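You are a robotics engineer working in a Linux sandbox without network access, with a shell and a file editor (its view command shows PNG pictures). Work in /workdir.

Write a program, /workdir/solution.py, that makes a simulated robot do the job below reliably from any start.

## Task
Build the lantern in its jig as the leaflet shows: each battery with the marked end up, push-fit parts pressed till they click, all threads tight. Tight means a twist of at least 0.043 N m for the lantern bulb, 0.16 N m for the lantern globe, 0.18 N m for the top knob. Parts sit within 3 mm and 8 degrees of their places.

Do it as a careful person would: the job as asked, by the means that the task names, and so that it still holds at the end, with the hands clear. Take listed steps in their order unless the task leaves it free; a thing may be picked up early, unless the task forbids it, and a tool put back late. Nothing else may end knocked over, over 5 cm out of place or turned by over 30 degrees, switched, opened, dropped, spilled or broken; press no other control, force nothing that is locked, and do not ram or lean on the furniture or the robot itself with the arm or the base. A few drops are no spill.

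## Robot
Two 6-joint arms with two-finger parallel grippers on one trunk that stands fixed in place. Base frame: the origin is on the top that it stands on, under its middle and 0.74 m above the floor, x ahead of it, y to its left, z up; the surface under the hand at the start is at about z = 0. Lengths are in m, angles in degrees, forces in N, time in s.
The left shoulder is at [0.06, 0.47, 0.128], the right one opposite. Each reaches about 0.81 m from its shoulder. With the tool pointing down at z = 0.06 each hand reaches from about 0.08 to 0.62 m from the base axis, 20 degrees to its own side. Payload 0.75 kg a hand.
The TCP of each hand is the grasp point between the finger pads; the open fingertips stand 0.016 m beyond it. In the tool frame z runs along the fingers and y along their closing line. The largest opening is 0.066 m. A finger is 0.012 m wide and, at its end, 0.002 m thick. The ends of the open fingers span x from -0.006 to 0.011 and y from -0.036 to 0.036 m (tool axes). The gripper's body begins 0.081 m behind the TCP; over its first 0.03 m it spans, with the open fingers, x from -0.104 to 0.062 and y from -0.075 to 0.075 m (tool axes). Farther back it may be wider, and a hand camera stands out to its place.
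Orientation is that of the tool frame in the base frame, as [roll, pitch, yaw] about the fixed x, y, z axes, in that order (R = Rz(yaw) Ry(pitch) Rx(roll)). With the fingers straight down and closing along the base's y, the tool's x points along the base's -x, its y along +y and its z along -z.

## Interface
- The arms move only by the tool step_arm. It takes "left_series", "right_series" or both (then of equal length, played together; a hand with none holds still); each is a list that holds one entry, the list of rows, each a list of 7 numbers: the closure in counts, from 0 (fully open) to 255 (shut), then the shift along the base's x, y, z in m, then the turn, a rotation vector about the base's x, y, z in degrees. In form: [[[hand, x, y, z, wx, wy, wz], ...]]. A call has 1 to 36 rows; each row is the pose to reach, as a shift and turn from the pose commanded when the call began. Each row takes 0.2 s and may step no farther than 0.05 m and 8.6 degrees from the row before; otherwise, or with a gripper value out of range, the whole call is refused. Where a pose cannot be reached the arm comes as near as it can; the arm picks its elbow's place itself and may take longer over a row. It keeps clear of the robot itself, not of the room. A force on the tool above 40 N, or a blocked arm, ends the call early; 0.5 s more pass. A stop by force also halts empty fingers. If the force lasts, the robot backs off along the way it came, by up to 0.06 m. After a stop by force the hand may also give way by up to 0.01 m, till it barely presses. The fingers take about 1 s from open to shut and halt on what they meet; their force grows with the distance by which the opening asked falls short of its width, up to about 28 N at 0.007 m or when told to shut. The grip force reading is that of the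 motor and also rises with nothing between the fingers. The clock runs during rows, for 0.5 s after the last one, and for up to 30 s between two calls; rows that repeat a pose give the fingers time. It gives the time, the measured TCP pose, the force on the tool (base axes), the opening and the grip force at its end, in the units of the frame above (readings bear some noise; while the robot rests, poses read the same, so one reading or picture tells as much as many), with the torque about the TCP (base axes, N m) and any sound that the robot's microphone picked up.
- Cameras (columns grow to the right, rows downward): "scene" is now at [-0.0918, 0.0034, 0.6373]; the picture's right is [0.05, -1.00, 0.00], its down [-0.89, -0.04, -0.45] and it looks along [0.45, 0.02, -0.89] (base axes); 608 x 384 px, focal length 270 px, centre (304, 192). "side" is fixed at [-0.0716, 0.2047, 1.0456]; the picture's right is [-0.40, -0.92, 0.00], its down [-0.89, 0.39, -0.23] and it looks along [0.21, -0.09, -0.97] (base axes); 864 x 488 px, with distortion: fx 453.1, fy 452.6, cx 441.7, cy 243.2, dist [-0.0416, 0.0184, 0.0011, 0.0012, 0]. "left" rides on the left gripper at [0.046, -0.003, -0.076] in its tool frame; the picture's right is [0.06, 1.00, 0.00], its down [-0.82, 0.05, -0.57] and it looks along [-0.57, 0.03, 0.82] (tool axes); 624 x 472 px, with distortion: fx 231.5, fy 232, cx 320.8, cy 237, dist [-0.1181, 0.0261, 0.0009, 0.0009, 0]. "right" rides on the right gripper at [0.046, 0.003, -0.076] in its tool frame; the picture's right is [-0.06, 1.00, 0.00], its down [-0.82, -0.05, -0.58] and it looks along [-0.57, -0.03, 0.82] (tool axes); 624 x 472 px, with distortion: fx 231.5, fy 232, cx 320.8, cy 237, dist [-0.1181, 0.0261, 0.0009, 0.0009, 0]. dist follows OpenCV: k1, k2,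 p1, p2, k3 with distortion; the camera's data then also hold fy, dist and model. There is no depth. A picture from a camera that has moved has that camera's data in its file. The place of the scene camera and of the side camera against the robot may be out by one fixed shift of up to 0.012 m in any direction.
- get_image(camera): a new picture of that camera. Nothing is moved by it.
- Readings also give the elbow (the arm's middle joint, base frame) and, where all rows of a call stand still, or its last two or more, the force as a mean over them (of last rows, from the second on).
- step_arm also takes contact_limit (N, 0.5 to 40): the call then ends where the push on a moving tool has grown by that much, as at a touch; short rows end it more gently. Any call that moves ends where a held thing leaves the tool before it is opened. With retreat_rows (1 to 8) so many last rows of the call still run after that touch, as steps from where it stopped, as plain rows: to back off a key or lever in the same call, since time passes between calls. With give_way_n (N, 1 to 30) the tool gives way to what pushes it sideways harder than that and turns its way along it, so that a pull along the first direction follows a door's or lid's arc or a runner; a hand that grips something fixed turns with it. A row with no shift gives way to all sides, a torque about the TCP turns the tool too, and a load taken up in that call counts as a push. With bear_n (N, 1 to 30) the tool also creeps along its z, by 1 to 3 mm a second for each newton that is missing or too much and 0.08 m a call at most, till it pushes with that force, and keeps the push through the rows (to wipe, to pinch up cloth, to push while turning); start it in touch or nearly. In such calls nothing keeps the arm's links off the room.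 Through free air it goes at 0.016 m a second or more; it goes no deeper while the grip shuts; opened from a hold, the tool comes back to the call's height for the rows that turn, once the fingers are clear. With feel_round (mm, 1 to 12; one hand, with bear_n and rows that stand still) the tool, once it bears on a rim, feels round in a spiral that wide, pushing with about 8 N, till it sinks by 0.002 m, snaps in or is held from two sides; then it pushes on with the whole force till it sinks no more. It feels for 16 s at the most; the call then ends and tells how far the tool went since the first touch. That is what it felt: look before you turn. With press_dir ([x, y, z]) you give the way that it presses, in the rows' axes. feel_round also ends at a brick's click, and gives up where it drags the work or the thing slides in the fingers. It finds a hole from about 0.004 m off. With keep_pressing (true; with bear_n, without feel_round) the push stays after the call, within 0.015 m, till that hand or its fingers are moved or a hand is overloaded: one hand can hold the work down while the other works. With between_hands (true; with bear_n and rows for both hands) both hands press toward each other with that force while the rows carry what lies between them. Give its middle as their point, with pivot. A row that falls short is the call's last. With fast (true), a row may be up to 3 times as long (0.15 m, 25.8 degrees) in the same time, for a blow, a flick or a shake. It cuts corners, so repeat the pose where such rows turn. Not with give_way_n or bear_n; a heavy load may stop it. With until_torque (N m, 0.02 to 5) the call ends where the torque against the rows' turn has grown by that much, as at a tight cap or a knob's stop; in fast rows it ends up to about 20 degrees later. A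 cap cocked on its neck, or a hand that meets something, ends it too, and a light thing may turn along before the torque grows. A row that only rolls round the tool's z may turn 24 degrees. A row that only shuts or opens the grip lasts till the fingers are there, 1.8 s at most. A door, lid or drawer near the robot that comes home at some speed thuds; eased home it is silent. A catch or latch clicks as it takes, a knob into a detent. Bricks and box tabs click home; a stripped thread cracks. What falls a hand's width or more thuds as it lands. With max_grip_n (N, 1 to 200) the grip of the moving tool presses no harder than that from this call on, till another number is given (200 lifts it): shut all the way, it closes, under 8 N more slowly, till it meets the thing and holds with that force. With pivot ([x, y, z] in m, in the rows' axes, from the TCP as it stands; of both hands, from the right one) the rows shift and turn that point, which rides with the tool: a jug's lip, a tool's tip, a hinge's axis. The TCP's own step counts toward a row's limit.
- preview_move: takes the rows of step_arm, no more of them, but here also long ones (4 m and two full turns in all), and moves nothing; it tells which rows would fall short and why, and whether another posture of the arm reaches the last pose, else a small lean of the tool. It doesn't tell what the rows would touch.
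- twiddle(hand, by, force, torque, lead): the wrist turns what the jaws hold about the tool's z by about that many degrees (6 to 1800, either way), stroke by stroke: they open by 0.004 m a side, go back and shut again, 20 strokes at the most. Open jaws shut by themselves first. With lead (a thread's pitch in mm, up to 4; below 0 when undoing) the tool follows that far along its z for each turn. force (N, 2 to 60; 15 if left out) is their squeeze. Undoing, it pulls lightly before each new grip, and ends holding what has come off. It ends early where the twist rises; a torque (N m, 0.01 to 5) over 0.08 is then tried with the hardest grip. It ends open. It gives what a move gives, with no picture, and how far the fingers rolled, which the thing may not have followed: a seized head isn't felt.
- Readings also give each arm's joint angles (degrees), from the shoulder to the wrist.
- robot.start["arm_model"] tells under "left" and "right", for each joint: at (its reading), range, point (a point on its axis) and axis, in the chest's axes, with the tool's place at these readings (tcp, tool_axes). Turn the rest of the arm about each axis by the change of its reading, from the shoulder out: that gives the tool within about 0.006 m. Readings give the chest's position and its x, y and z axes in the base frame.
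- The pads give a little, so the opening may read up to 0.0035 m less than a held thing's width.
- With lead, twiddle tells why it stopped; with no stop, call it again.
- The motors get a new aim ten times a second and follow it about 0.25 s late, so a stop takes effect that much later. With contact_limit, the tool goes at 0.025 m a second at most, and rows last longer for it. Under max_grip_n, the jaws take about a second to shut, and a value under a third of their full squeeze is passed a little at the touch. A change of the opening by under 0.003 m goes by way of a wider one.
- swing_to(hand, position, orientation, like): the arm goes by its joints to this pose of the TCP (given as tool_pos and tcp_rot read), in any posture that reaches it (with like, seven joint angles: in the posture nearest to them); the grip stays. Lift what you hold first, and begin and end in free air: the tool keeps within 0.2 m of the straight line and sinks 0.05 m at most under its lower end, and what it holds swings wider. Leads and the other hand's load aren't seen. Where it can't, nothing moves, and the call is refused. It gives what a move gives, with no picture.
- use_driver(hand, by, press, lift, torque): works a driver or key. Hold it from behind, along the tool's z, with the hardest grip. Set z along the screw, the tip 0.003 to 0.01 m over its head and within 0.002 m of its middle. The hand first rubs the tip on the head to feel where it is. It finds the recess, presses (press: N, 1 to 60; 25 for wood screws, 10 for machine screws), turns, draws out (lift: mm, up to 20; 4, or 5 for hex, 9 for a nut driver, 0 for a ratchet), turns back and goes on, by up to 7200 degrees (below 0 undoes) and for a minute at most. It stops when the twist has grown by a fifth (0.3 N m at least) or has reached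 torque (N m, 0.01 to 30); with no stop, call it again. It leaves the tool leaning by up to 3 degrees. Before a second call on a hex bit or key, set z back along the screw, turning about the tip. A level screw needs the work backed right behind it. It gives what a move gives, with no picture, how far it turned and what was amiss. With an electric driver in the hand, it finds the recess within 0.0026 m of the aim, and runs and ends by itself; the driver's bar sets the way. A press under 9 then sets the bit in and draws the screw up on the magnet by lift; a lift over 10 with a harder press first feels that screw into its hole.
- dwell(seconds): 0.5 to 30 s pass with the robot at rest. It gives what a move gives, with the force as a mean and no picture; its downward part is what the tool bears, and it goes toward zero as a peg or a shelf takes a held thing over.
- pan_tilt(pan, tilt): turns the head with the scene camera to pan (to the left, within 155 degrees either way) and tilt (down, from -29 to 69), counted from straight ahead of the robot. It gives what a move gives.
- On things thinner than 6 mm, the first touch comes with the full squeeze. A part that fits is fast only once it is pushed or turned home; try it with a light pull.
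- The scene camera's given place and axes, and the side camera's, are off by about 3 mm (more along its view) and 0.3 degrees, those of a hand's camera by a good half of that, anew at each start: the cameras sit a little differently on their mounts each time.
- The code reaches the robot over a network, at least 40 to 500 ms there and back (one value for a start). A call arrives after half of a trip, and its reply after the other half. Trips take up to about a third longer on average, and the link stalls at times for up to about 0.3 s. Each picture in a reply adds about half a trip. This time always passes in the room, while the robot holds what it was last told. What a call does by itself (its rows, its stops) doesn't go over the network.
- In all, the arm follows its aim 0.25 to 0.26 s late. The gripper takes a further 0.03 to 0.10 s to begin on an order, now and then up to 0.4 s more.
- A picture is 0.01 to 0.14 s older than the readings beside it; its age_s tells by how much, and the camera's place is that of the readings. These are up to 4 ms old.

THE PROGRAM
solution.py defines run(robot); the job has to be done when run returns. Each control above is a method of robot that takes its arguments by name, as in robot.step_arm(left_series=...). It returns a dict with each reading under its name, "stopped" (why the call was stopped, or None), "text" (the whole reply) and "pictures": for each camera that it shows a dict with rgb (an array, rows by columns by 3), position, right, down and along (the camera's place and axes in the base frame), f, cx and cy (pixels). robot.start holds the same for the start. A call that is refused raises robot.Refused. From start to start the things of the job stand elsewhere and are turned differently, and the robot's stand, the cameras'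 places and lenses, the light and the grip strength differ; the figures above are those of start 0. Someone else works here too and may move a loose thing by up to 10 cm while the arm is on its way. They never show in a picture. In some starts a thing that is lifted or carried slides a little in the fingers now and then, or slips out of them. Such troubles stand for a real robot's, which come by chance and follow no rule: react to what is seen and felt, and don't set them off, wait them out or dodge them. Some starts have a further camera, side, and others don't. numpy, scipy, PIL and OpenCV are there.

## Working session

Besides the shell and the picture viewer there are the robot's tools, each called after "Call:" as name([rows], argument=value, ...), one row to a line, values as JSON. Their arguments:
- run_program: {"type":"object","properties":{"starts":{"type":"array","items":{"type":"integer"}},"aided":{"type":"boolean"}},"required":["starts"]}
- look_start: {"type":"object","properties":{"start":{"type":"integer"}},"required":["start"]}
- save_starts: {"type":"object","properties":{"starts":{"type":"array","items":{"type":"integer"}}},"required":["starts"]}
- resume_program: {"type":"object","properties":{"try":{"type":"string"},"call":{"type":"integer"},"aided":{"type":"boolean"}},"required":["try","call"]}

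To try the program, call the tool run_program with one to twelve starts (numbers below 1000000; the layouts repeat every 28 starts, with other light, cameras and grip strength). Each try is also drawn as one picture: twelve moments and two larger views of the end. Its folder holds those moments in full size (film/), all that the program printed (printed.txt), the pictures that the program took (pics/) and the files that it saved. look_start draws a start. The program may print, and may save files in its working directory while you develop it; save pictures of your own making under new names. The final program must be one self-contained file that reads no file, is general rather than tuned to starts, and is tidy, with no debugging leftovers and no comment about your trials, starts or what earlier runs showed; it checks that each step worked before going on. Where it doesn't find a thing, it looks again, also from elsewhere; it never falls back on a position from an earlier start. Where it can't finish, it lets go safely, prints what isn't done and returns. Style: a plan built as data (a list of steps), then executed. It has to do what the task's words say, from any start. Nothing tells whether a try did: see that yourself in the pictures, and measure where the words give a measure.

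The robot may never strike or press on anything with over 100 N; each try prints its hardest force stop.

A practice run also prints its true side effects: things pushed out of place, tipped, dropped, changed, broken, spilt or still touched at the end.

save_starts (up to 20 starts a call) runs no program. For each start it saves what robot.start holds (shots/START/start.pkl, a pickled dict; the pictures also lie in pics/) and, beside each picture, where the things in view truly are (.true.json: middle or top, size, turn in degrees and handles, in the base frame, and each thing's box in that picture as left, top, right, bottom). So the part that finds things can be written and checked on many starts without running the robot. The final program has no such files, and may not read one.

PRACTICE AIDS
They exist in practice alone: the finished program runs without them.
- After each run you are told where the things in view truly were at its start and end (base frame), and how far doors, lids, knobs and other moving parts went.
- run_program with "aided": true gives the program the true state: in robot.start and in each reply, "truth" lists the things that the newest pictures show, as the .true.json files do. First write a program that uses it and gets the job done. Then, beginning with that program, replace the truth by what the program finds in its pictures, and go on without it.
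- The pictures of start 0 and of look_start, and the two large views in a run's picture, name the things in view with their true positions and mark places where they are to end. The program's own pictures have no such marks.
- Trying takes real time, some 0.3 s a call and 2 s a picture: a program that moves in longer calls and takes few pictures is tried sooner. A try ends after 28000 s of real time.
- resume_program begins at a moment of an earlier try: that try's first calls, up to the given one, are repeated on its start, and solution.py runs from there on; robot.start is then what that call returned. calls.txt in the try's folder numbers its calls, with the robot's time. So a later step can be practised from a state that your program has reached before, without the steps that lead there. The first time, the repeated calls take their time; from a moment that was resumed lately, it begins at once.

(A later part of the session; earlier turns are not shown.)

```bash
cd /workdir; cat src/a_geom.py src/b_solid.py src/c_parts.py
```

```text
import re
from collections import Counter, namedtuple
from copy import copy
from functools import cached_property
from itertools import product

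import cv2
import numpy as np
from numpy.linalg import inv as inverse
from scipy.sparse.csgraph import shortest_path
from scipy.spatial import ConvexHull
from scipy.spatial.distance import cdist
from scipy.spatial.transform import Rotation

MM = 0.001
X, Y, Z = np.eye(3)


# ---------------------------------------------------------------- poses

def unit(v):
    return v / np.maximum(np.linalg.norm(v, axis=-1, keepdims=True), 1e-12)


def turn(rotvec):
    return cv2.Rodrigues(np.asarray(rotvec, float))[0]


def turn_of(rot):
    return Rotation.from_matrix(rot).as_rotvec()


def about(axis, degrees):
    return turn(np.asarray(axis) * np.radians(degrees))


def pose(pos=(0, 0, 0), rot=None):
    out = np.eye(4)
    out[:3, 3] = pos
    if rot is not None:
        out[:3, :3] = rot
    return out


def apply(t, points):
    return np.asarray(points) @ t[:3, :3].T + t[:3, 3]


def shifted(t, shift):
    return pose(t[:3, 3] + shift, t[:3, :3])


def nudged(t, step):
    """The pose moved by a shift and a rotation vector given in its own axes."""
    return t @ pose(step[:3], turn(step[3:]))


def gap(start, end):
    """The step with which nudged() takes one pose to another."""
    rel = inverse(start) @ end
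    return np.r_[rel[:3, 3], turn_of(rel[:3, :3])]


def swing(a, b):
    """The least rotation that takes direction a to direction b."""
    axis = np.cross(a, b)
    return turn(unit(axis) * np.arctan2(np.linalg.norm(axis), a @ b))


def angle_between(a, b):
    return np.degrees(np.arccos(np.clip(unit(a) @ unit(b), -1, 1)))


def heading(v):
    return np.degrees(np.arctan2(v[1], v[0]))


def wrap(degrees, period=360):
    return (degrees + period / 2) % period - period / 2


def upright(x, y, yaw=0.0, z=0.0):
    return pose((x, y, z), about(Z, yaw))


# ---------------------------------------------------------------- shapes

# The last three stand for polished metal, which may show any colour.
COLOURS = {
    'table': (165, 205, 170), 'yellow': (225, 175, 35), 'ochre': (170, 125, 20), 'well': (95, 65, 12),
    'black': (58, 58, 56), 'pit': (22, 22, 22), 'white': (228, 230, 215), 'chalk': (170, 175, 160),
    'steel': (170, 175, 168), 'red': (175, 45, 40), 'blue': (40, 90, 170), 'orange': (180, 75, 45),
    'green': (40, 100, 55), 'gold': (225, 220, 130), 'cream': (228, 222, 150), 'slate': (85, 95, 100),
    'finger': (40, 40, 36), 'glass': (140, 165, 145), 'mirror': (190, 190, 185), 'any': (150, 170, 150),
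    'gloom': (90, 100, 90)}
COLOUR_ID = {name: i for i, name in enumerate(COLOURS)}
PALETTE = np.array(list(COLOURS.values()), float)


def disc_span(origin, rays, at, radius):
    """Where rays enter and leave an endless upright cylinder."""
    off = origin[:2] - at
    a = np.maximum(rays[:, 0] ** 2 + rays[:, 1] ** 2, 1e-12)
    b = rays[:, :2] @ off / a
    square = b * b - (off @ off - radius * radius) / a
    half = np.sqrt(np.maximum(square, 0))
    return np.where(square > 0, -b - half, np.inf), np.where(square > 0, -b + half, -np.inf)


def slab_span(origin, rays, axis, low, high):
    speed = np.where(np.abs(rays[:, axis]) < 1e-12, 1e-12, rays[:, axis])
    a, b = (low - origin[axis]) / speed, (high - origin[axis]) / speed
    return np.minimum(a, b), np.maximum(a, b)


def box_span(origin, rays, at, half):
    x0, x1 = slab_span(origin, rays, 0, at[0] - half[0], at[0] + half[0])
    y0, y1 = slab_span(origin, rays, 1, at[1] - half[1], at[1] + half[1])
    return np.maximum(x0, y0), np.minimum(x1, y1)


def line(a, b, count):
    steps = (np.arange(count)[:, None] + 0.5) / count
    return a + (b - a) * steps, np.tile(unit(b - a), (count, 1))


class Outline:
    """A circle (size is a radius) or a rectangle (size is two half sides); lengths in mm."""

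    def __init__(self, size, at=(0, 0), corner=0.0):
        self.round = np.ndim(size) == 0
        self.size, self.at, self.corner = np.array(size) * MM, np.array(at) * MM, corner * MM

    def span(self, origin, rays):
        return (disc_span if self.round else box_span)(origin, rays, self.at, self.size)

    def rim(self, z):
        centre = np.r_[self.at, z]
        if self.round:
            count = 20 if self.size < 7.7 * MM else 32 if self.size < 20.5 * MM else 48
            angle = np.arange(count) * 2 * np.pi / count
            ring = np.c_[np.cos(angle), np.sin(angle), 0 * angle]
            return [(centre + self.size * ring, np.cross(Z, ring))]
        sides = []
        for along, across in ((0, 1), (1, 0)):
            run = np.eye(3)[along] * (self.size[along] - self.corner)
            count = 3 if self.size[along] < 12.3 * MM else 12
            for sign in (-1, 1):
                middle = centre + sign * np.eye(3)[across] * self.size[across]
                sides.append(line(middle - run, middle + run, count))
        return sides

    def flanks(self, eye, z0, z1):
        count = 2 if z1 - z0 < 9.3 * MM else 5 if z1 - z0 < 30.7 * MM else 12
        if self.round:
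            off = eye[:2] - self.at
            spread = np.arccos(min(self.size / np.linalg.norm(off), 1.0))
            angles = np.arctan2(off[1], off[0]) + np.array([-spread, spread])
            feet = self.at + self.size * np.c_[np.cos(angles), np.sin(angles)]
        elif self.corner > 1.2 * MM:
            feet = []
        else:
            feet = self.at + self.size * np.array([(1, 1), (1, -1), (-1, 1), (-1, -1)])
        return [line(np.r_[foot, z0], np.r_[foot, z1], count) for foot in feet]


class Prism:
    """An outline drawn out from z0 to z1 (mm), with holes: (outline, z0, z1, colour).

    edges names those worth measuring: top rim, bottom rim, flanks, holes.
    """

    def __init__(self, outline, z0, z1, top, side=None, holes=(), edges='tbfh', trust=1.0):
        self.outline, self.z0, self.z1 = outline, z0 * MM, z1 * MM
        self.top, self.side = COLOUR_ID[top], COLOUR_ID[side or top]
        self.holes = [(o, a * MM, b * MM, COLOUR_ID[c]) for o, a, b, c in holes]
        self.wanted, self.trust = edges, trust
        self.ball = np.r_[outline.at, (z0 + z1) / 2 * MM], np.hypot(np.linalg.norm(outline.size), (z1 - z0) / 2 * MM)

    def walls(self, origin, rays):
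        return self.outline.span(origin, rays)

    def cast(self, origin, rays):
        cap, cap_out = slab_span(origin, rays, 2, self.z0, self.z1)
        wall, wall_out = self.walls(origin, rays)
        near, far = np.maximum(cap, wall), np.minimum(cap_out, wall_out)
        colour = np.where(cap >= wall, self.top, self.side)
        for outline, z0, z1, inside in self.holes:
            a0, a1 = slab_span(origin, rays, 2, z0 - 1e-6, z1 + 1e-6)
            b0, b1 = outline.span(origin, rays)
            through = (np.maximum(a0, b0) <= near) & (near < np.minimum(a1, b1))
            near = np.where(through, np.minimum(a1, b1), near)
            colour = np.where(through, inside, colour)
        return np.where((near < far) & (near > 0), near, np.inf), colour

    def edges(self, eye):
        out = []
        if 't' in self.wanted:
            out += self.outline.rim(self.z1)
        if 'b' in self.wanted:
            out += self.outline.rim(self.z0)
        if 'f' in self.wanted:
            out += self.outline.flanks(eye, self.z0, self.z1)
        if 'h' in self.wanted:
            for outline, z0, z1, _ in self.holes:
                out += outline.rim(z1) if z1 >= self.z1 else []
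                out += outline.rim(z0) if z0 <= self.z0 else []
        return out


class Taper(Prism):
    """A cone's frustum with the radius r0 at z0 and r1 at z1."""

    def __init__(self, r0, r1, z0, z1, top, side=None, **options):
        super().__init__(Outline(max(r0, r1)), z0, z1, top, side, **options)
        self.ends = Outline(r0), Outline(r1)
        self.slope = (r1 - r0) / (z1 - z0)

    def walls(self, origin, rays):
        radius, growth = self.ends[0].size + self.slope * (origin[2] - self.z0), self.slope * rays[:, 2]
        a = rays[:, 0] ** 2 + rays[:, 1] ** 2 - growth ** 2
        a = np.where(np.abs(a) < 1e-12, 1e-12, a)
        b = (rays[:, :2] @ origin[:2] - radius * growth) / a
        square = b * b - (origin[:2] @ origin[:2] - radius ** 2) / a
        low, high = -b - np.sqrt(np.abs(square)), -b + np.sqrt(np.abs(square))
        near = np.where(a > 0, np.where(square > 0, low, np.inf), np.where(growth > 0, high, -np.inf))
        return near, np.where(a > 0, high, np.where(growth > 0, np.inf, low))

    def edges(self, eye):
        out = self.ends[1].rim(self.z1) * ('t' in self.wanted) + self.ends[0].rim(self.z0) * ('b' in self.wanted)
        return out + [rim for outline, _, z1, _ in self.holes for rim in outline.rim(z1) if 'h' in self.wanted]


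class Body:
    """A list of solids at a pose in the base frame."""

    def __init__(self, solids, where):
        self.solids, self.where = solids, where

    @cached_property
    def extent(self):
        centres, radii = map(np.array, zip(*(solid.ball for solid in self.solids)))
        middle = ((centres - radii[:, None]).min(axis=0) + (centres + radii[:, None]).max(axis=0)) / 2
        return middle, (np.linalg.norm(centres - middle, axis=1) + radii).max()

    @property
    def ball(self):
        """The centre and the radius of a ball around the body."""
        return apply(self.where, self.extent[0]), self.extent[1]

    def cast(self, origin, rays):
        origin, rays = apply(inverse(self.where), origin), rays @ self.where[:3, :3]
        return nearest_hit(self.solids, origin, rays)

    def edges(self, eye):
        """Edge samples in the body's own frame: points, tangents, trust and edge number."""
        eye = apply(inverse(self.where), eye)
        runs = [(p, t, solid.trust) for solid in self.solids for p, t in solid.edges(eye)]
        return (np.vstack([p for p, _, _ in runs]), np.vstack([t for _, t, _ in runs]),
                np.concatenate([np.full(len(p), w) for p, _, w in runs]),
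                np.concatenate([np.full(len(p), i) for i, (p, _, _) in enumerate(runs)]))


def meet_ball(origin, rays, centre, radius):
    square = (centre - origin) @ (centre - origin) - radius ** 2
    return rays @ (centre - origin) > (np.sqrt(square) if square > 0 else -np.inf)


def nearest_hit(things, origin, rays):
    """How far each ray gets, and the colour that it meets."""
    depth, colour = np.full(len(rays), np.inf), np.full(len(rays), COLOUR_ID['table'])
    for thing in things:
        near = np.flatnonzero(meet_ball(origin, rays, *thing.ball))
        if len(near):
            d, c = thing.cast(origin, rays[near])
            colour[near] = np.where(d < depth[near], c, colour[near])
            depth[near] = np.minimum(d, depth[near])
    return depth, colour


class Placed:
    """A solid at a pose within a larger body."""

    def __init__(self, solid, where):
        self.body, self.trust = Body([solid], where), solid.trust
        self.cast, self.ball = self.body.cast, self.body.ball

    def edges(self, eye):
        where = self.body.where
        return [(apply(where, p), t @ where[:3, :3].T) for p, t in self.body.solids[0].edges(apply(inverse(where), eye))]


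class Hull:
    """The convex hull of some points (mm); it only hides things."""

    def __init__(self, points, colour):
        points = np.array(points) * MM
        self.planes = np.unique(ConvexHull(points).equations.round(9), axis=0)
        self.ball = points.mean(axis=0), np.linalg.norm(points - points.mean(axis=0), axis=1).max()
        self.colour, self.trust = COLOUR_ID[colour], 0.0

    def cast(self, origin, rays):
        speed = rays @ self.planes[:, :3].T
        speed = np.where(np.abs(speed) < 1e-12, 1e-12, speed)
        t = -(self.planes[:, :3] @ origin + self.planes[:, 3]) / speed
        near = np.where(speed < 0, t, -np.inf).max(axis=1)
        far = np.where(speed > 0, t, np.inf).min(axis=1)
        return np.where((near < far) & (far > 0), np.maximum(near, 0), np.inf), np.full(len(rays), self.colour)

    def edges(self, eye):
        return []


def group(bodies):
    """Some bodies as one, in the frame of the first."""
    frame = bodies[0].where
    return Body([Placed(solid, inverse(frame) @ body.where) for body in bodies for solid in body.solids], frame)


# ---------------------------------------------------------------- the parts (mm, standing on z = 0)

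def corners(offset):
    return [(sx * offset, sy * offset) for sx in (-1, 1) for sy in (-1, 1)]


def rod(radius, z0, z1, top, side=None, at=(0, 0), **options):
    return Prism(Outline(radius, at), z0, z1, top, side, **options)


def slab(half, z0, z1, top, side=None, at=(0, 0), corner=0.0, **options):
    return Prism(Outline(half, at, corner), z0, z1, top, side, **options)


def bore(size, z0, z1, colour, at=(0, 0)):
    return Outline(size, at), z0, z1, colour


def ring(outer, inner, z0, z1, top, side=None, inside=None, at=(0, 0), **options):
    return rod(outer, z0, z1, top, side, at, holes=[bore(inner, z0, z1, inside or top, at)], **options)


def capped(radius, height, chamfer, colour, hole, inside):
    return [rod(radius, 0, height - chamfer, colour, holes=[bore(hole, 0, 9, inside)]),
            Taper(radius, radius - chamfer, height - chamfer, height, colour, edges='t')]


WELLS, POSTS, LEGS = corners(23), corners(43.3), [(0, -36.2), (0, 36.2)]
BAR_HOLES, BULB_HOLE = [(0, y) for y in (45, 0, -45, -90)], (0, 90)

SHAPES = {
    'base': [
        slab((56.1, 56.1), 3, 37.4, 'yellow', 'ochre', corner=7, edges='t', trust=0.5,
             holes=[bore(16.9, 9.4, 99, 'well', at) for at in WELLS]),
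        slab((53.1, 53.1), 37.4, 46, 'yellow', 'ochre', corner=6, edges='th',
             holes=[bore(16.9, 0, 46, 'ochre', at) for at in WELLS]),
        rod(4.85, 46, 82.6, 'black', edges='tf'),
        slab((68, 78), 0, 3, 'white', edges=''),
        *[rod(8.1, 9.4, 9.9, 'gold', at=at, edges='t') for at in WELLS],
        *[slab(half, 46, 46.1, 'black', at=(x, y), edges='t', trust=0.4) for x, y in corners(43.7)
          for half in [(1.3, 5.5), (5.5, 1.3)][:1 + (x * y < 0)]]],
    'battery': [rod(16.4, 0, 45.7, 'red'), rod(16.4, 45.7, 59.6, 'white', edges='tf'),
                rod(4.7, 59.6, 61.4, 'white', edges='')],
    'disc': [rod(42.2, 0, 3, 'green', edges='tb'), ring(38.3, 27, 3, 3.1, 'gold', inside='green', edges='th'),
             ring(12, 5.2, 3, 15, 'black', inside='pit')],
    'cover': [
        slab((55.4, 55.4), 0, 54.4, 'black', corner=7, edges='tb', trust=0.15),
        ring(26.4, 23.8, 54.4, 68.9, 'yellow', 'ochre', 'well'),
        rod(11.2, 54.4, 88.3, 'white', 'chalk', holes=[bore(5.2, 76, 99, 'black')], edges='tf'),
        Taper(11.2, 10.2, 88.3, 89.3, 'white', holes=[bore(5.2, 76, 89.3, 'black')], edges='th', trust=0.6),
        rod(4, 54.4, 63.4, 'white', at=(-43.3, 0), edges='tf'),
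        *[ring(9.6, 6.1, 54.4, 64, 'yellow', 'ochre', 'well', at) for at in POSTS]],
    'cone': [rod(22.5, 0, 17.6, 'any', holes=[bore(11.25, 0, 17.6, 'gloom')], edges='tb', trust=0.25),
             Taper(22.5, 15.6, 17.6, 26.8, 'mirror', 'any', holes=[bore(11.25, 0, 26.8, 'gloom')], edges='th')],
    'button': capped(8.8, 15, 0.8, 'red', 4.2, 'well'),
    'bulb': [rod(4.85, 0, 11, 'chalk', edges='bf', trust=0.6), Taper(4.85, 8.5, 11, 18, 'cream', edges=''),
             rod(8.5, 18, 31, 'cream'), Taper(8.5, 6, 31, 36.3, 'cream', edges='t')],
    'tube': [rod(14.5, 0, 47.8, 'white', 'mirror', holes=[bore(11.45, 0, 23, 'slate'), bore(11.45, 25, 47.8, 'slate')])],
    'gasket': [ring(30.1, 26.9, 0, 7.8, 'orange')],
    'globe': [rod(29.8, 80, 87.5, 'black'), rod(4, 87.5, 123.3, 'steel', edges='f', trust=0.7),
              ring(30, 27, 0, 6, 'slate', edges='b', trust=0.7), rod(29.5, 6, 80, 'glass', edges='')],
    'bar': [rod(5.95, 0, 102.7, 'mirror', 'any')],
    'hood': [
        slab((56.4, 56.4), 0, 6, 'yellow', 'ochre', corner=7, edges='th',
             holes=[bore(6.7, 0, 6, 'well', at) for at in POSTS]),
        ring(19, 4.4, 6, 18, 'yellow', 'ochre', 'well', edges='h'),
        *[slab((8.75, 8.75), 6, 15, 'black', at=at, holes=[bore((6.2, 6.2), 0, 15, 'black', at)], edges='tbf')
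          for at in LEGS]],
    'washer': [ring(13, 4.5, 0, 7.8, 'blue', inside='pit')],
    'knob': capped(15, 19.8, 1.5, 'black', 4.2, 'pit'),
    'handle': [slab((6.4, 41.8), 64, 75.5, 'black', corner=1), *[slab((6, 6), 0, 64, 'black', at=at) for at in LEGS]],
    'stand': [slab((20.3, 53), 0, 4, 'slate', edges='tb'),
              *[slab((9.5, 9.5), 4, 14, 'slate', at=at, edges='', holes=[bore((7, 7), 0, 14, 'pit', at)]) for at in LEGS]],
    'rack': [slab((19.5, 109.3), 0, 20.5, 'slate',
                  holes=[bore(7.3, 6, 20.5, 'pit', at) for at in BAR_HOLES] + [bore(5.7, 6, 20.5, 'pit', BULB_HOLE)])],
    'leaflet': [slab((1, 217), 0, 297, 'white', edges=''), slab((1, 36), 10, 82, 'yellow', at=(-0.2, -135), edges='tbf')],
}

# width: between the fingers; tips, under: how near the fingertips come to the foot, or from below to the top;
# period: of its symmetry about z (0: round); yaws: directions to hold it from; lying: height of its axis if it lies.
Part = namedtuple('Part', 'width tips under top period yaws lying')
PARTS = {
    'battery': Part(32.8, 39, 39, 61.4, 0, [0], 16.4),
    'disc': Part(24, 4.5, None, 15, 0, [0], None),
    'cover': Part(52.8, 56.5, None, 89.3, 360, range(0, 360, 30), None),
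    'cone': Part(45, 10, 12, 26.8, 0, [0], 22.5),
    'button': Part(17.6, 3, 3, 15, 0, [0], 8.8),
    'bulb': Part(17, 19, None, 36.3, 0, [0], 8.5),
    'tube': Part(29, 26, 26, 47.8, 0, [0], 14.5),
    'gasket': Part(60.2, 1.5, 1.5, 7.8, 0, [0], None),
    'globe': Part(59.6, 70, None, 123.3, 0, [0], 30),
    'bar': Part(12, 80, 80, 103.5, 0, [0], 6),
    'hood': Part(38, 7.8, None, 18, 180, [90], None),
    'washer': Part(26, 1.5, 1.5, 7.8, 0, [0], None),
    'knob': Part(30, 4, 4, 19.8, 0, [0], 15),
    'handle': Part(12.8, 58, None, 75.5, 180, [90], None)}
# mouth: how far above its seat the thread takes (mm); degrees: from there till tight; squeeze: to run it down with.
Thread = namedtuple('Thread', 'mouth degrees torque squeeze')
THREADS = {'bulb': Thread(4, 880, 0.043, 200), 'globe': Thread(7.5, 680, 0.16, 7), 'knob': Thread(8, 2170, 0.18, 12)}
REVERSIBLE = ('tube', 'gasket', 'bar', 'washer')
OVER, ON_SIDE = about(X, 180), about(Y, 90)
CONTENTS = {'rack': [('bar', pose(np.r_[at, 6] * MM)) for at in BAR_HOLES], 'stand': [('handle', pose(Z * 4 * MM))]}


def rests_of(kind):
    """The poses in which a thing can rest on the table at the origin, the upright one first, with their yaw periods."""
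    if kind not in PARTS:
        return [(pose(rot=about(Y, 26 * (kind == 'leaflet'))), 180 if kind == 'stand' else 360)]
    part = PARTS[kind]
    rests = [(pose(), part.period)]
    if kind not in REVERSIBLE + ('cover', 'globe'):
        rests.append((pose(Z * part.top * MM, OVER), part.period))
    if kind == 'bar':
        rests.append((pose(Z * 6 * MM), 0))
    if part.lying:
        rests.append((pose(np.array([-part.top / 2, 0, part.lying]) * MM, ON_SIDE), 180 if kind in REVERSIBLE else 360))
    return rests


def finger_shape(width):
    outline = [(-3, -0.3, 16.3), (9.5, -0.3, 16.3), (-3, 2.5, 16.3), (9.5, 2.5, 16.3),
               (-15, -0.3, -60), (28, -0.3, -60), (-15, 32, -60), (28, 32, -60)]
    return [Hull([(x, side * (width / MM / 2 + y), z) for x, y, z in outline], 'finger') for side in (-1, 1)]
```

```bash
cd /workdir; cat src/d_view.py src/e_fit.py src/f_arm.py
```

```text
# ---------------------------------------------------------------- pictures

class View:
    """One picture with its lens and its place (camera to base frame).

    doubt is the covariance of that place; hands, robot_balls and last_row tell what of it the robot hides.
    """

    lattices = {}

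    def __init__(self, picture):
        self.smooth = cv2.GaussianBlur(np.asarray(picture['rgb'])[..., :3].astype(np.float32), (0, 0), 0.7)
        self.focal = np.array([picture['f'], picture.get('fy', picture['f'])], float)
        self.centre = np.array([picture['cx'], picture['cy']], float) - 0.5
        self.dist = np.array(picture.get('dist', np.zeros(5)), float)
        axes = np.array([picture['right'], picture['down'], picture['along']], float).T
        self.where = pose(picture['position'], Rotation.from_matrix(axes).as_matrix())
        self.size = np.array(self.smooth.shape[1::-1])
        self.doubt, self.traits = spread(0, 0), None
        self.hands, self.robot_balls, self.last_row = [], [], self.size[1]

    @property
    def eye(self):
        return self.where[:3, 3]

    def exact(self):
        """The same view with no doubt about its place, to measure things against the camera itself."""
        twin = copy(self)
        twin.doubt = spread(0, 0)
        return twin

    def distort(self, flat):
        k1, k2, p1, p2, k3 = self.dist
        x, y = flat[..., 0], flat[..., 1]
        r2 = np.minimum(x * x + y * y, 9.0)
        gain = 1 + r2 * (k1 + r2 * (k2 + r2 * k3))
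        return np.stack([x * gain + 2 * p1 * x * y + p2 * (r2 + 2 * x * x),
                         y * gain + 2 * p2 * x * y + p1 * (r2 + 2 * y * y)], -1)

    def image_of(self, local):
        """Pixels of points given in the camera's frame."""
        return self.centre + self.focal * self.distort(local[..., :2] / np.maximum(local[..., 2:], 1e-3))

    def project(self, points):
        return self.image_of(apply(inverse(self.where), points))

    def rays(self, pixels):
        want = (np.asarray(pixels, float) - self.centre) / self.focal
        flat = want.copy()
        for _ in range(12):
            flat = np.clip(flat + want - self.distort(flat), -3, 3)
        return unit(np.concatenate([flat, np.ones_like(flat[..., :1])], -1)) @ self.where[:3, :3].T

    def lattice(self, step):
        """Evenly spaced pixels and their rays."""
        key = step, *self.focal, *self.centre
        if key not in self.lattices:
            pixels = np.stack(np.meshgrid(*(np.arange(0, n, step) for n in self.size)), -1).reshape(-1, 2)
            self.lattices[key] = pixels, self.rays(pixels) @ self.where[:3, :3]
        pixels, rays = self.lattices[key]
        return pixels, rays @ self.where[:3, :3].T

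    def inside(self, pixels, margin=2):
        return np.all((pixels >= margin) & (pixels <= self.size - 1 - margin), axis=-1)

    def colours(self, pixels):
        grid = np.asarray(pixels, np.float32)
        rows = grid.reshape(len(grid), -1, 2)
        out = cv2.remap(self.smooth, rows[..., 0], rows[..., 1], cv2.INTER_CUBIC, borderMode=cv2.BORDER_REPLICATE)
        return out.reshape(grid.shape[:-1] + (3,))


TONE = np.array([[0.23, 0.23, 0.23], [0.8, -0.8, 0.0], [0.4, 0.4, -0.8]]).T


class Edges:
    """The visible edge samples of a body in a view, and the colour step expected across each."""

    def __init__(self, view, body, others=()):
        self.view = view
        points, tangents, trust, run = body.edges(view.eye)
        world = apply(body.where, points)
        pixels = view.project(world)
        along = view.project(world + 1e-4 * tangents @ body.where[:3, :3].T) - pixels
        normals = unit(np.c_[-along[:, 1], along[:, 0]])
        rays = np.vstack([unit(world - view.eye), view.rays(pixels - 1.2 * normals), view.rays(pixels + 1.2 * normals)])
        own, own_colour = (a.reshape(3, -1) for a in body.cast(view.eye, rays))
        other, other_colour = (a.reshape(3, -1) for a in nearest_hit(view.hands + list(others), view.eye, rays))
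        distance = np.linalg.norm(world - view.eye, axis=1)
        colour = np.where(own <= other, own_colour, other_colour)
        self.step = (PALETTE[colour[2]] - PALETTE[colour[1]]) @ TONE
        self.any = (colour[1:] >= COLOUR_ID['mirror']).any(axis=0)
        keep = (view.inside(pixels, 4) & (own[0] > distance - 0.4 * MM) & (other.min(axis=0) > distance - 1.5 * MM)
                & ((np.linalg.norm(self.step, axis=1) > 15) | (self.any & (colour[1] != colour[2])))
                & ((world - view.eye) @ view.where[:3, 2] > 0.02))
        self.step = unit(self.step)
        self.points, self.pixels, self.normals, self.trust, self.run = points, pixels, normals, trust, run
        self.keep(keep)

    def keep(self, which):
        for name in ('points', 'pixels', 'normals', 'trust', 'run', 'step', 'any'):
            setattr(self, name, getattr(self, name)[which])

    def __len__(self):
        return len(self.points)

    def strength(self, slope):
        """How well colour slopes (samples by places by 3) match the expected steps."""
        size = np.linalg.norm(slope, axis=-1) + 1e-6
        agree = np.where(self.any[:, None], 0.7, np.einsum('nkc,nc->nk', slope, self.step) / size)
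        return size * np.clip(agree * 2, 0, 1)

    def search(self, reach):
        """Per sample: how far along its normal the edge lies (pixels), and how clear it is (0 to 1)."""
        offsets = np.arange(-2 * reach - 2, 2 * reach + 3) / 2
        tone = self.view.colours(self.pixels[:, None] + offsets[:, None] * self.normals[:, None]) @ TONE
        strength = self.strength(tone[:, 2:] - tone[:, :-2])
        offsets = offsets[1:-1]
        left, middle, right = strength[:, :-2], strength[:, 1:-1], strength[:, 2:]
        liking = np.sqrt(middle) * ((middle >= left) & (middle > right)) * np.exp(-0.5 * (offsets[1:-1] / reach) ** 2)
        best = np.arange(len(self)), liking.argmax(axis=1)
        bend = np.minimum(left[best] - 2 * middle[best] + right[best], -1e-6)
        offset = offsets[1:-1][best[1]] + 0.25 * np.clip((left[best] - right[best]) / bend, -1, 1)
        return offset, np.clip((middle[best] - 2.0) / 5, 0, 1) * (liking[best] > 0)

    def best_shift(self, reach):
        """The shift of the whole outline in the picture that fits best."""
        reach = int(reach)
        slope_x, slope_y = (cv2.Sobel(self.view.smooth, cv2.CV_32F, *d, scale=0.125) @ TONE for d in ((1, 0), (0, 1)))
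        pad = ((reach, reach), (reach, reach), (0, 0))
        slope_x, slope_y = np.pad(slope_x, pad), np.pad(slope_y, pad)
        total = np.zeros((2 * reach + 1, 2 * reach + 1))
        for i in range(0, len(self), 1 + len(self) // 200):
            u, v = np.round(self.pixels[i]).astype(int)
            window = np.s_[v:v + 2 * reach + 1, u:u + 2 * reach + 1]
            slope = slope_x[window] * self.normals[i, 0] + slope_y[window] * self.normals[i, 1]
            score = 0.6 * np.linalg.norm(slope, axis=-1) if self.any[i] else slope @ self.step[i]
            total += np.clip(score / 10, -0.3, 1)
        v, u = np.unravel_index(cv2.GaussianBlur(total, (0, 0), 0.8).argmax(), total.shape)
        return np.array([u - reach, v - reach], float)


# ---------------------------------------------------------------- fitting shapes to pictures

def spread(mm, degrees):
    """A covariance of a pose from its standard deviations (one or three numbers each)."""
    return np.diag(np.r_[np.ones(3) * mm * MM, np.radians(np.ones(3) * degrees)] ** 2)


def level_spread(where, mm, degrees):
    """The same for a body at a pose, with the deviations given along and about the base's axes."""
    return carried(spread(mm, degrees), pose(rot=where[:3, :3]))


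def carried(cov, rel):
    """A pose covariance seen from a frame that lies at rel in the original one."""
    rot, lever = rel[:3, :3].T, np.cross(rel[:3, 3], np.eye(3))
    move = np.block([[rot, rot @ lever], [np.zeros((3, 3)), rot]])
    return move @ cov @ move.T


class Sighting:
    """The edges of a body as found in one view."""

    def __init__(self, view, body, others, reach):
        self.view, self.reach = view, reach
        self.edges = Edges(view, body, others)
        self.count = len(self.edges)
        if self.count:
            offset, self.clear = self.edges.search(reach)
            self.found = self.edges.pixels + offset[:, None] * self.edges.normals

    def misses(self, where):
        return ((self.view.project(apply(where, self.edges.points)) - self.found) * self.edges.normals).sum(axis=1)

    def equations(self, where):
        """Normal equations of the robust fit, for a step in the body's own axes."""
        if not self.count:
            return np.zeros((6, 6)), np.zeros(6)
        miss = self.misses(where)
        slopes = np.array([(self.misses(nudged(where, 1e-6 * step)) - miss) / 1e-6 for step in np.eye(6)])
        weight = self.clear * self.edges.trust / (1 + (miss / (0.25 * self.reach)) ** 2) / 0.6 ** 2
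        return (slopes * weight) @ slopes.T, slopes @ (weight * miss)

    def agreement(self, where):
        """The share of the visible outline that the picture confirms."""
        if not self.count:
            return 0.0
        return float(np.average(self.clear * (np.abs(self.misses(where)) < 1.0), weights=self.edges.trust))


class Fit:
    """The pose of a body from one or more views, starting at body.where with covariance prior.

    Each view may be off by its own doubt; others are bodies that may hide this one.
    """

    def __init__(self, body, views, prior, others=(), start=None, reaches=(6, 4, 2.5, 2)):
        count = len(views) + 1
        steps = np.zeros((count, 6))
        steps[0] = 0 if start is None else gap(body.where, start)
        stiffness = np.zeros((6 * count, 6 * count))
        stiffness[:6, :6] = np.linalg.inv(prior)
        for i, view in enumerate(views, 1):
            doubt = carried(view.doubt, inverse(view.where) @ body.where) + spread(0.05, 0.05)
            stiffness[6 * i:6 * i + 6, 6 * i:6 * i + 6] = np.linalg.inv(doubt)
        for reach in reaches:
            self.sightings = [Sighting(view, Body(body.solids, nudged(body.where, steps[0] + steps[i])), others, reach)
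                              for i, view in enumerate(views, 1)]
            for _ in range(3):
                lhs, rhs = stiffness.copy(), stiffness @ steps.ravel()
                for i, sighting in enumerate(self.sightings, 1):
                    h, g = sighting.equations(nudged(body.where, steps[0] + steps[i]))
                    both = np.r_[0:6, 6 * i:6 * i + 6]
                    lhs[np.ix_(both, both)] += np.tile(h, (2, 2))
                    rhs[both] += np.tile(g, 2)
                steps -= np.linalg.solve(lhs, rhs).reshape(count, 6)
        self.step = steps[0]
        self.where = nudged(body.where, steps[0])
        self.cov = np.linalg.inv(lhs)[:6, :6]
        self.seen_at = [nudged(body.where, steps[0] + own) for own in steps[1:]]
        self.agreements = [s.agreement(w) for s, w in zip(self.sightings, self.seen_at)]
        self.count = sum(s.count for s in self.sightings)
        self.support = sum(a * s.count for a, s in zip(self.agreements, self.sightings))
        self.agreement = self.support / max(self.count, 1)


def best_fit(fits):
    """The first of some fits, unless a later one is clearly better."""
    best = fits[0]
    for fit in fits[1:]:
        if fit.support > 1.15 * best.support and fit.agreement > max(best.agreement, 0.5):
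            best = fit
    return best


def swung_to_match(view, body, reach, others=()):
    """The body's pose, swung about the camera by up to so many pixels to where its outline fits best."""
    edges = Edges(view, body, others)
    if len(edges) < 8:
        return body.where
    pixel = view.project(apply(body.where, edges.points.mean(axis=0)))
    rot = swing(view.rays(pixel), view.rays(pixel + edges.best_shift(reach)))
    return pose(view.eye, rot) @ pose(-view.eye) @ body.where

# ---------------------------------------------------------------- the arms

UPPER, FORE, HAND, BEND = 0.30585, 0.3, 0.1998, 0.1959
JOINT_LOW = np.radians([-172, -100, 22, -170, 8, -171])
JOINT_HIGH = np.radians([172, 67, 172, 170, 118, 171])
FRICTION, FRICTION_PER_REACH = np.radians([0.13, 0.1, 0.46, 0.13, 0.19, 0.15]), np.radians([0, 2.25, 0, 0, 0, 0])
FULL_OPENING = 0.066
DOWN = np.diag([-1.0, 1.0, -1.0])


class Trouble(Exception):
    """Something did not work out."""


def tool_down(yaw=0.0, lean=0.0, roll=0.0):
    """Fingers down, the hand's camera looking toward yaw; lean swings the fingers that way too."""
    return about(Z, yaw) @ about(Y, -lean) @ about(X, roll) @ DOWN


def spin(axis, angles):
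    out = np.zeros(np.shape(angles) + (3, 3))
    a, b = (axis + 1) % 3, (axis + 2) % 3
    out[..., axis, axis] = 1
    out[..., a, a] = out[..., b, b] = np.cos(angles)
    out[..., b, a], out[..., a, b] = np.sin(angles), -np.sin(angles)
    return out


class Linkage:
    """The geometry of one arm. Joint angles are in radians, without the dummy third joint."""

    def __init__(self, start, name):
        model = start['arm_model'][name]
        self.shoulder = np.round(start['chest position'], 3) + model['point'][1]
        self.sense = np.sign(model['axis'][0][2])

    def chain(self, q):
        """Elbow, wrist, tool pose and forearm rotation, for one posture or an array of them."""
        waist = spin(2, self.sense * q[..., 0])
        elbow = self.shoulder + UPPER * (waist @ spin(1, q[..., 1] + BEND))[..., 2]
        fore = waist @ spin(1, q[..., 1] + q[..., 2]) @ spin(2, self.sense * q[..., 3])
        wrist = elbow + FORE * fore[..., 2]
        tool = np.zeros(q.shape[:-1] + (4, 4))
        tool[..., :3, :3] = fore @ spin(1, q[..., 4]) @ spin(2, self.sense * q[..., 5])
        tool[..., :3, 3], tool[..., 3, 3] = wrist + HAND * tool[..., :3, 2], 1
        return elbow, wrist, tool, fore

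    def tool(self, q):
        return self.chain(q)[2]

    def joints(self, tool, near=None):
        """The posture for a tool pose, or None if it is too far away."""
        x, y, z = tool[:3, 3] - HAND * tool[:3, 2] - self.shoulder
        reach = np.linalg.norm([x, y, z])
        if not 0.1 < reach < UPPER + FORE - 1e-4:
            return None
        fold = np.arccos((reach ** 2 - UPPER ** 2 - FORE ** 2) / (2 * UPPER * FORE))
        lift = np.arctan2(np.hypot(x, y), z) - np.arctan2(FORE * np.sin(fold), UPPER + FORE * np.cos(fold))
        waist = np.arctan2(y, x)
        rot = (spin(2, waist) @ spin(1, lift + fold)).T @ tool[:3, :3]
        q = np.array([waist, lift - BEND, fold + BEND, np.arctan2(rot[1, 2], rot[0, 2]),
                      np.arccos(np.clip(rot[2, 2], -1, 1)), np.arctan2(rot[2, 1], -rot[2, 0])])
        q[[0, 3, 5]] *= self.sense
        if near is not None:
            q[5] = near[5] + wrap(q[5] - near[5], 2 * np.pi)
        return q


class Arm:
    """One arm: its calibration, what it reads, and moves that make up for the joints' friction.

    error holds the six joint offsets, the wrist's sag and the step from the camera's given mount to its real one.
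    """

    def __init__(self, robot, name):
        self.robot, self.name = robot, name
        self.link = Linkage(robot.start, name)
        self.error = np.r_[np.zeros(6), np.radians(0.3), np.zeros(6)]
        self.held, self.in_hand, self.closure, self.heard = None, None, 0, set()
        self.read(robot.start)
        self.mount = inverse(self.link.tool(self.q)) @ View(robot.start['pictures'][name]).where
        self.command, self.trust = self.q.copy(), 0.0
        self.foot, self.wariness = Body([rod(94, 0, 73, 'black')], upright(*self.link.shoulder[:2])), 0.0

    def read(self, reply):
        rot = Rotation.from_euler('xyz', reply[self.name + '_tcp_rot'], degrees=True).as_matrix()
        angles = np.radians(np.delete(reply[self.name + '_joint angles'], 2))
        exact = self.link.joints(pose(reply[self.name + '_tool_pos'], rot), angles)
        self.q = angles if exact is None or np.abs(exact - angles).max() > 0.05 else exact
        self.width = reply[self.name + '_grip_width']
        self.force = np.array(reply.get(self.name + '_mean force', reply[self.name + '_ft_force']))
        self.twist = reply[self.name + '_moment'][2]
        self.heard |= {sound for sound in ('snap', 'pop') if re.search('heard:.*' + sound, reply['text'])}
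        self.reply = reply

    def offsets(self, q, error):
        _, _, tool, fore = self.link.chain(q)
        _, pitch, roll = np.array([-tool[1, 2], tool[0, 2], 0]) @ fore * error[6]
        return error[:6] + (0, 0, 0, self.link.sense * roll, pitch, 0)

    def tool_at(self, q, error=None):
        return self.link.tool(q + self.offsets(q, self.error if error is None else error))

    def camera_at(self, q, error=None):
        error = self.error if error is None else error
        return nudged(self.tool_at(q, error) @ self.mount, error[7:])

    @property
    def tool(self):
        return self.tool_at(self.q)

    def posture(self, tool, near=None, margin=0.0):
        """The joint readings at which the real tool has this pose, or None beyond the joints' range."""
        real = self.link.joints(tool, near)
        if real is None:
            return None
        q = real - self.offsets(real, self.error)
        low, high = JOINT_LOW + margin, JOINT_HIGH - margin
        if near is not None:
            low, high = np.minimum(low, near - 0.02), np.maximum(high, near + 0.02)
        return q if np.all((q > low) & (q < high)) else None

    def rows(self, commands, closure):
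        origin = self.link.tool(self.command)
        return [[closure, *(t[:3, 3] - origin[:3, 3]), *np.degrees(turn_of(t[:3, :3] @ origin[:3, :3].T))]
                for t in self.link.tool(np.array(commands))]

    def friction(self, q):
        """By how much each joint's command has to lead for the joint to move."""
        return FRICTION + FRICTION_PER_REACH * np.linalg.norm((self.link.chain(q)[1] - self.link.shoulder)[:2])

    def send(self, commands, **options):
        """Plays joint commands, one a row; a stop on the way is a trouble."""
        rows = [[float(v) for v in row] for row in self.rows(commands, self.closure)]
        try:
            self.read(self.robot.step_arm(**{self.name + '_series': [rows]}, **options))
        except self.robot.Refused as reason:
            raise Trouble(f'the {self.name} arm refused a move: {reason}')
        self.command = np.array(commands[-1])
        if 'commanded pose is now' in self.reply['text'] or 'out of reach' in self.reply['text']:
            self.forget_command()
            self.wariness += 5 * MM * ("robot's body" in self.reply['text'])
            if 'bear_n' not in options or 'left the tool' in self.reply['text']:
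                raise Trouble(f"the {self.name} arm was stopped: {self.reply['stopped'] or 'out of reach'}")

    def forget_command(self):
        self.command, self.trust = self.q.copy(), 0.0

    def follow(self, postures, pace=1.0, free=True):
        """Runs through postures on straight lines in joint space; in free air it learns from the miss."""
        def lead(before, goal, at):
            return np.sign(goal - before) * (np.abs(goal - before) > np.radians(0.05)) * self.friction(at)

        start, commands = self.q, [self.command]
        aims = [goal + lead(before, goal, goal) for before, goal in zip([start] + list(postures), postures)]
        if free and np.abs(postures[0] - start).max() > 0.01:
            aims.insert(0, start + lead(start, postures[0], start))
        for aim in aims:
            tools = self.link.tool(np.linspace(commands[-1], aim, 11))
            steps = np.array([gap(a, b) for a, b in zip(tools, tools[1:])]) * 10
            size = max(np.linalg.norm(steps[:, :3], axis=1).max() / 0.046, np.linalg.norm(steps[:, 3:], axis=1).max() / 0.14)
            commands += list(np.linspace(commands[-1], aim, int(size / pace) + 2)[1:])
        commands += [aims[-1]] * int(np.abs(commands[-1] - commands[-2]).max() > 0.04)
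        for i in range(1, len(commands), 30):
            self.send(commands[i:i + 30])
        if free:
            self.trust *= np.exp(-np.abs(self.q - start).max() / 0.5)
            moved = np.abs(postures[-1] - ([start] + list(postures))[-2]) > np.radians(0.05)
            self.command = self.command - moved * (postures[-1] - self.q) / (1.2 + self.trust)
            self.trust = min(self.trust + 1, 2.0)

    def straight(self, tool, pace=1.0, free=True):
        """Moves the tool on a straight line."""
        start = self.tool
        way = gap(start, tool)
        count = int(max(np.linalg.norm(way[:3]) / 0.04, np.linalg.norm(way[3:]) / 0.14)) + 1
        postures = [self.posture(nudged(start, way * (i + 1) / count), self.q) for i in range(count)]
        if any(q is None for q in postures):
            raise Trouble(f'the {self.name} arm cannot reach there')
        self.follow(postures, pace, free)

    def miss(self, tool, tip=(0, 0, 0)):
        """How far a point that rides with the tool is from where it would be at that pose (base axes)."""
        return apply(tool, tip) - apply(self.tool, tip)

    def settle(self, tool, tip=(0, 0, 0), across=0.7 * MM, height=1.0 * MM, degrees=0.7, tries=6):
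        """Nudges the joints till the tip is at its place; tells whether it got there."""
        for attempt in range(tries + 1):
            miss = self.miss(tool, tip)
            lean = np.degrees(np.linalg.norm(gap(self.tool, tool)[3:]))
            if np.linalg.norm(miss[:2]) < across and abs(miss[2]) < height and lean < degrees:
                return True
            if attempt < tries:
                self.straight(tool)
        return False

    def aim_fingers(self, width):
        """Sets the opening that the next move asks for; a width of 0 squeezes."""
        self.closure = float(np.clip(255 * (1 - width / FULL_OPENING), 0, 255))

    def grip(self, width, **options):
        """Lets the joints rest and opens or shuts the fingers."""
        self.aim_fingers(width)
        self.send([self.q], **options)

    def holds(self, kind):
        return abs(self.width / MM + 1 - PARTS[kind].width) < 3.5

    def bear(self, newtons, **options):
        """Lets the robot's own control push straight down."""
        self.send([self.command] * 6, bear_n=newtons, press_dir=[0, 0, -1], **options)
        self.forget_command()
```

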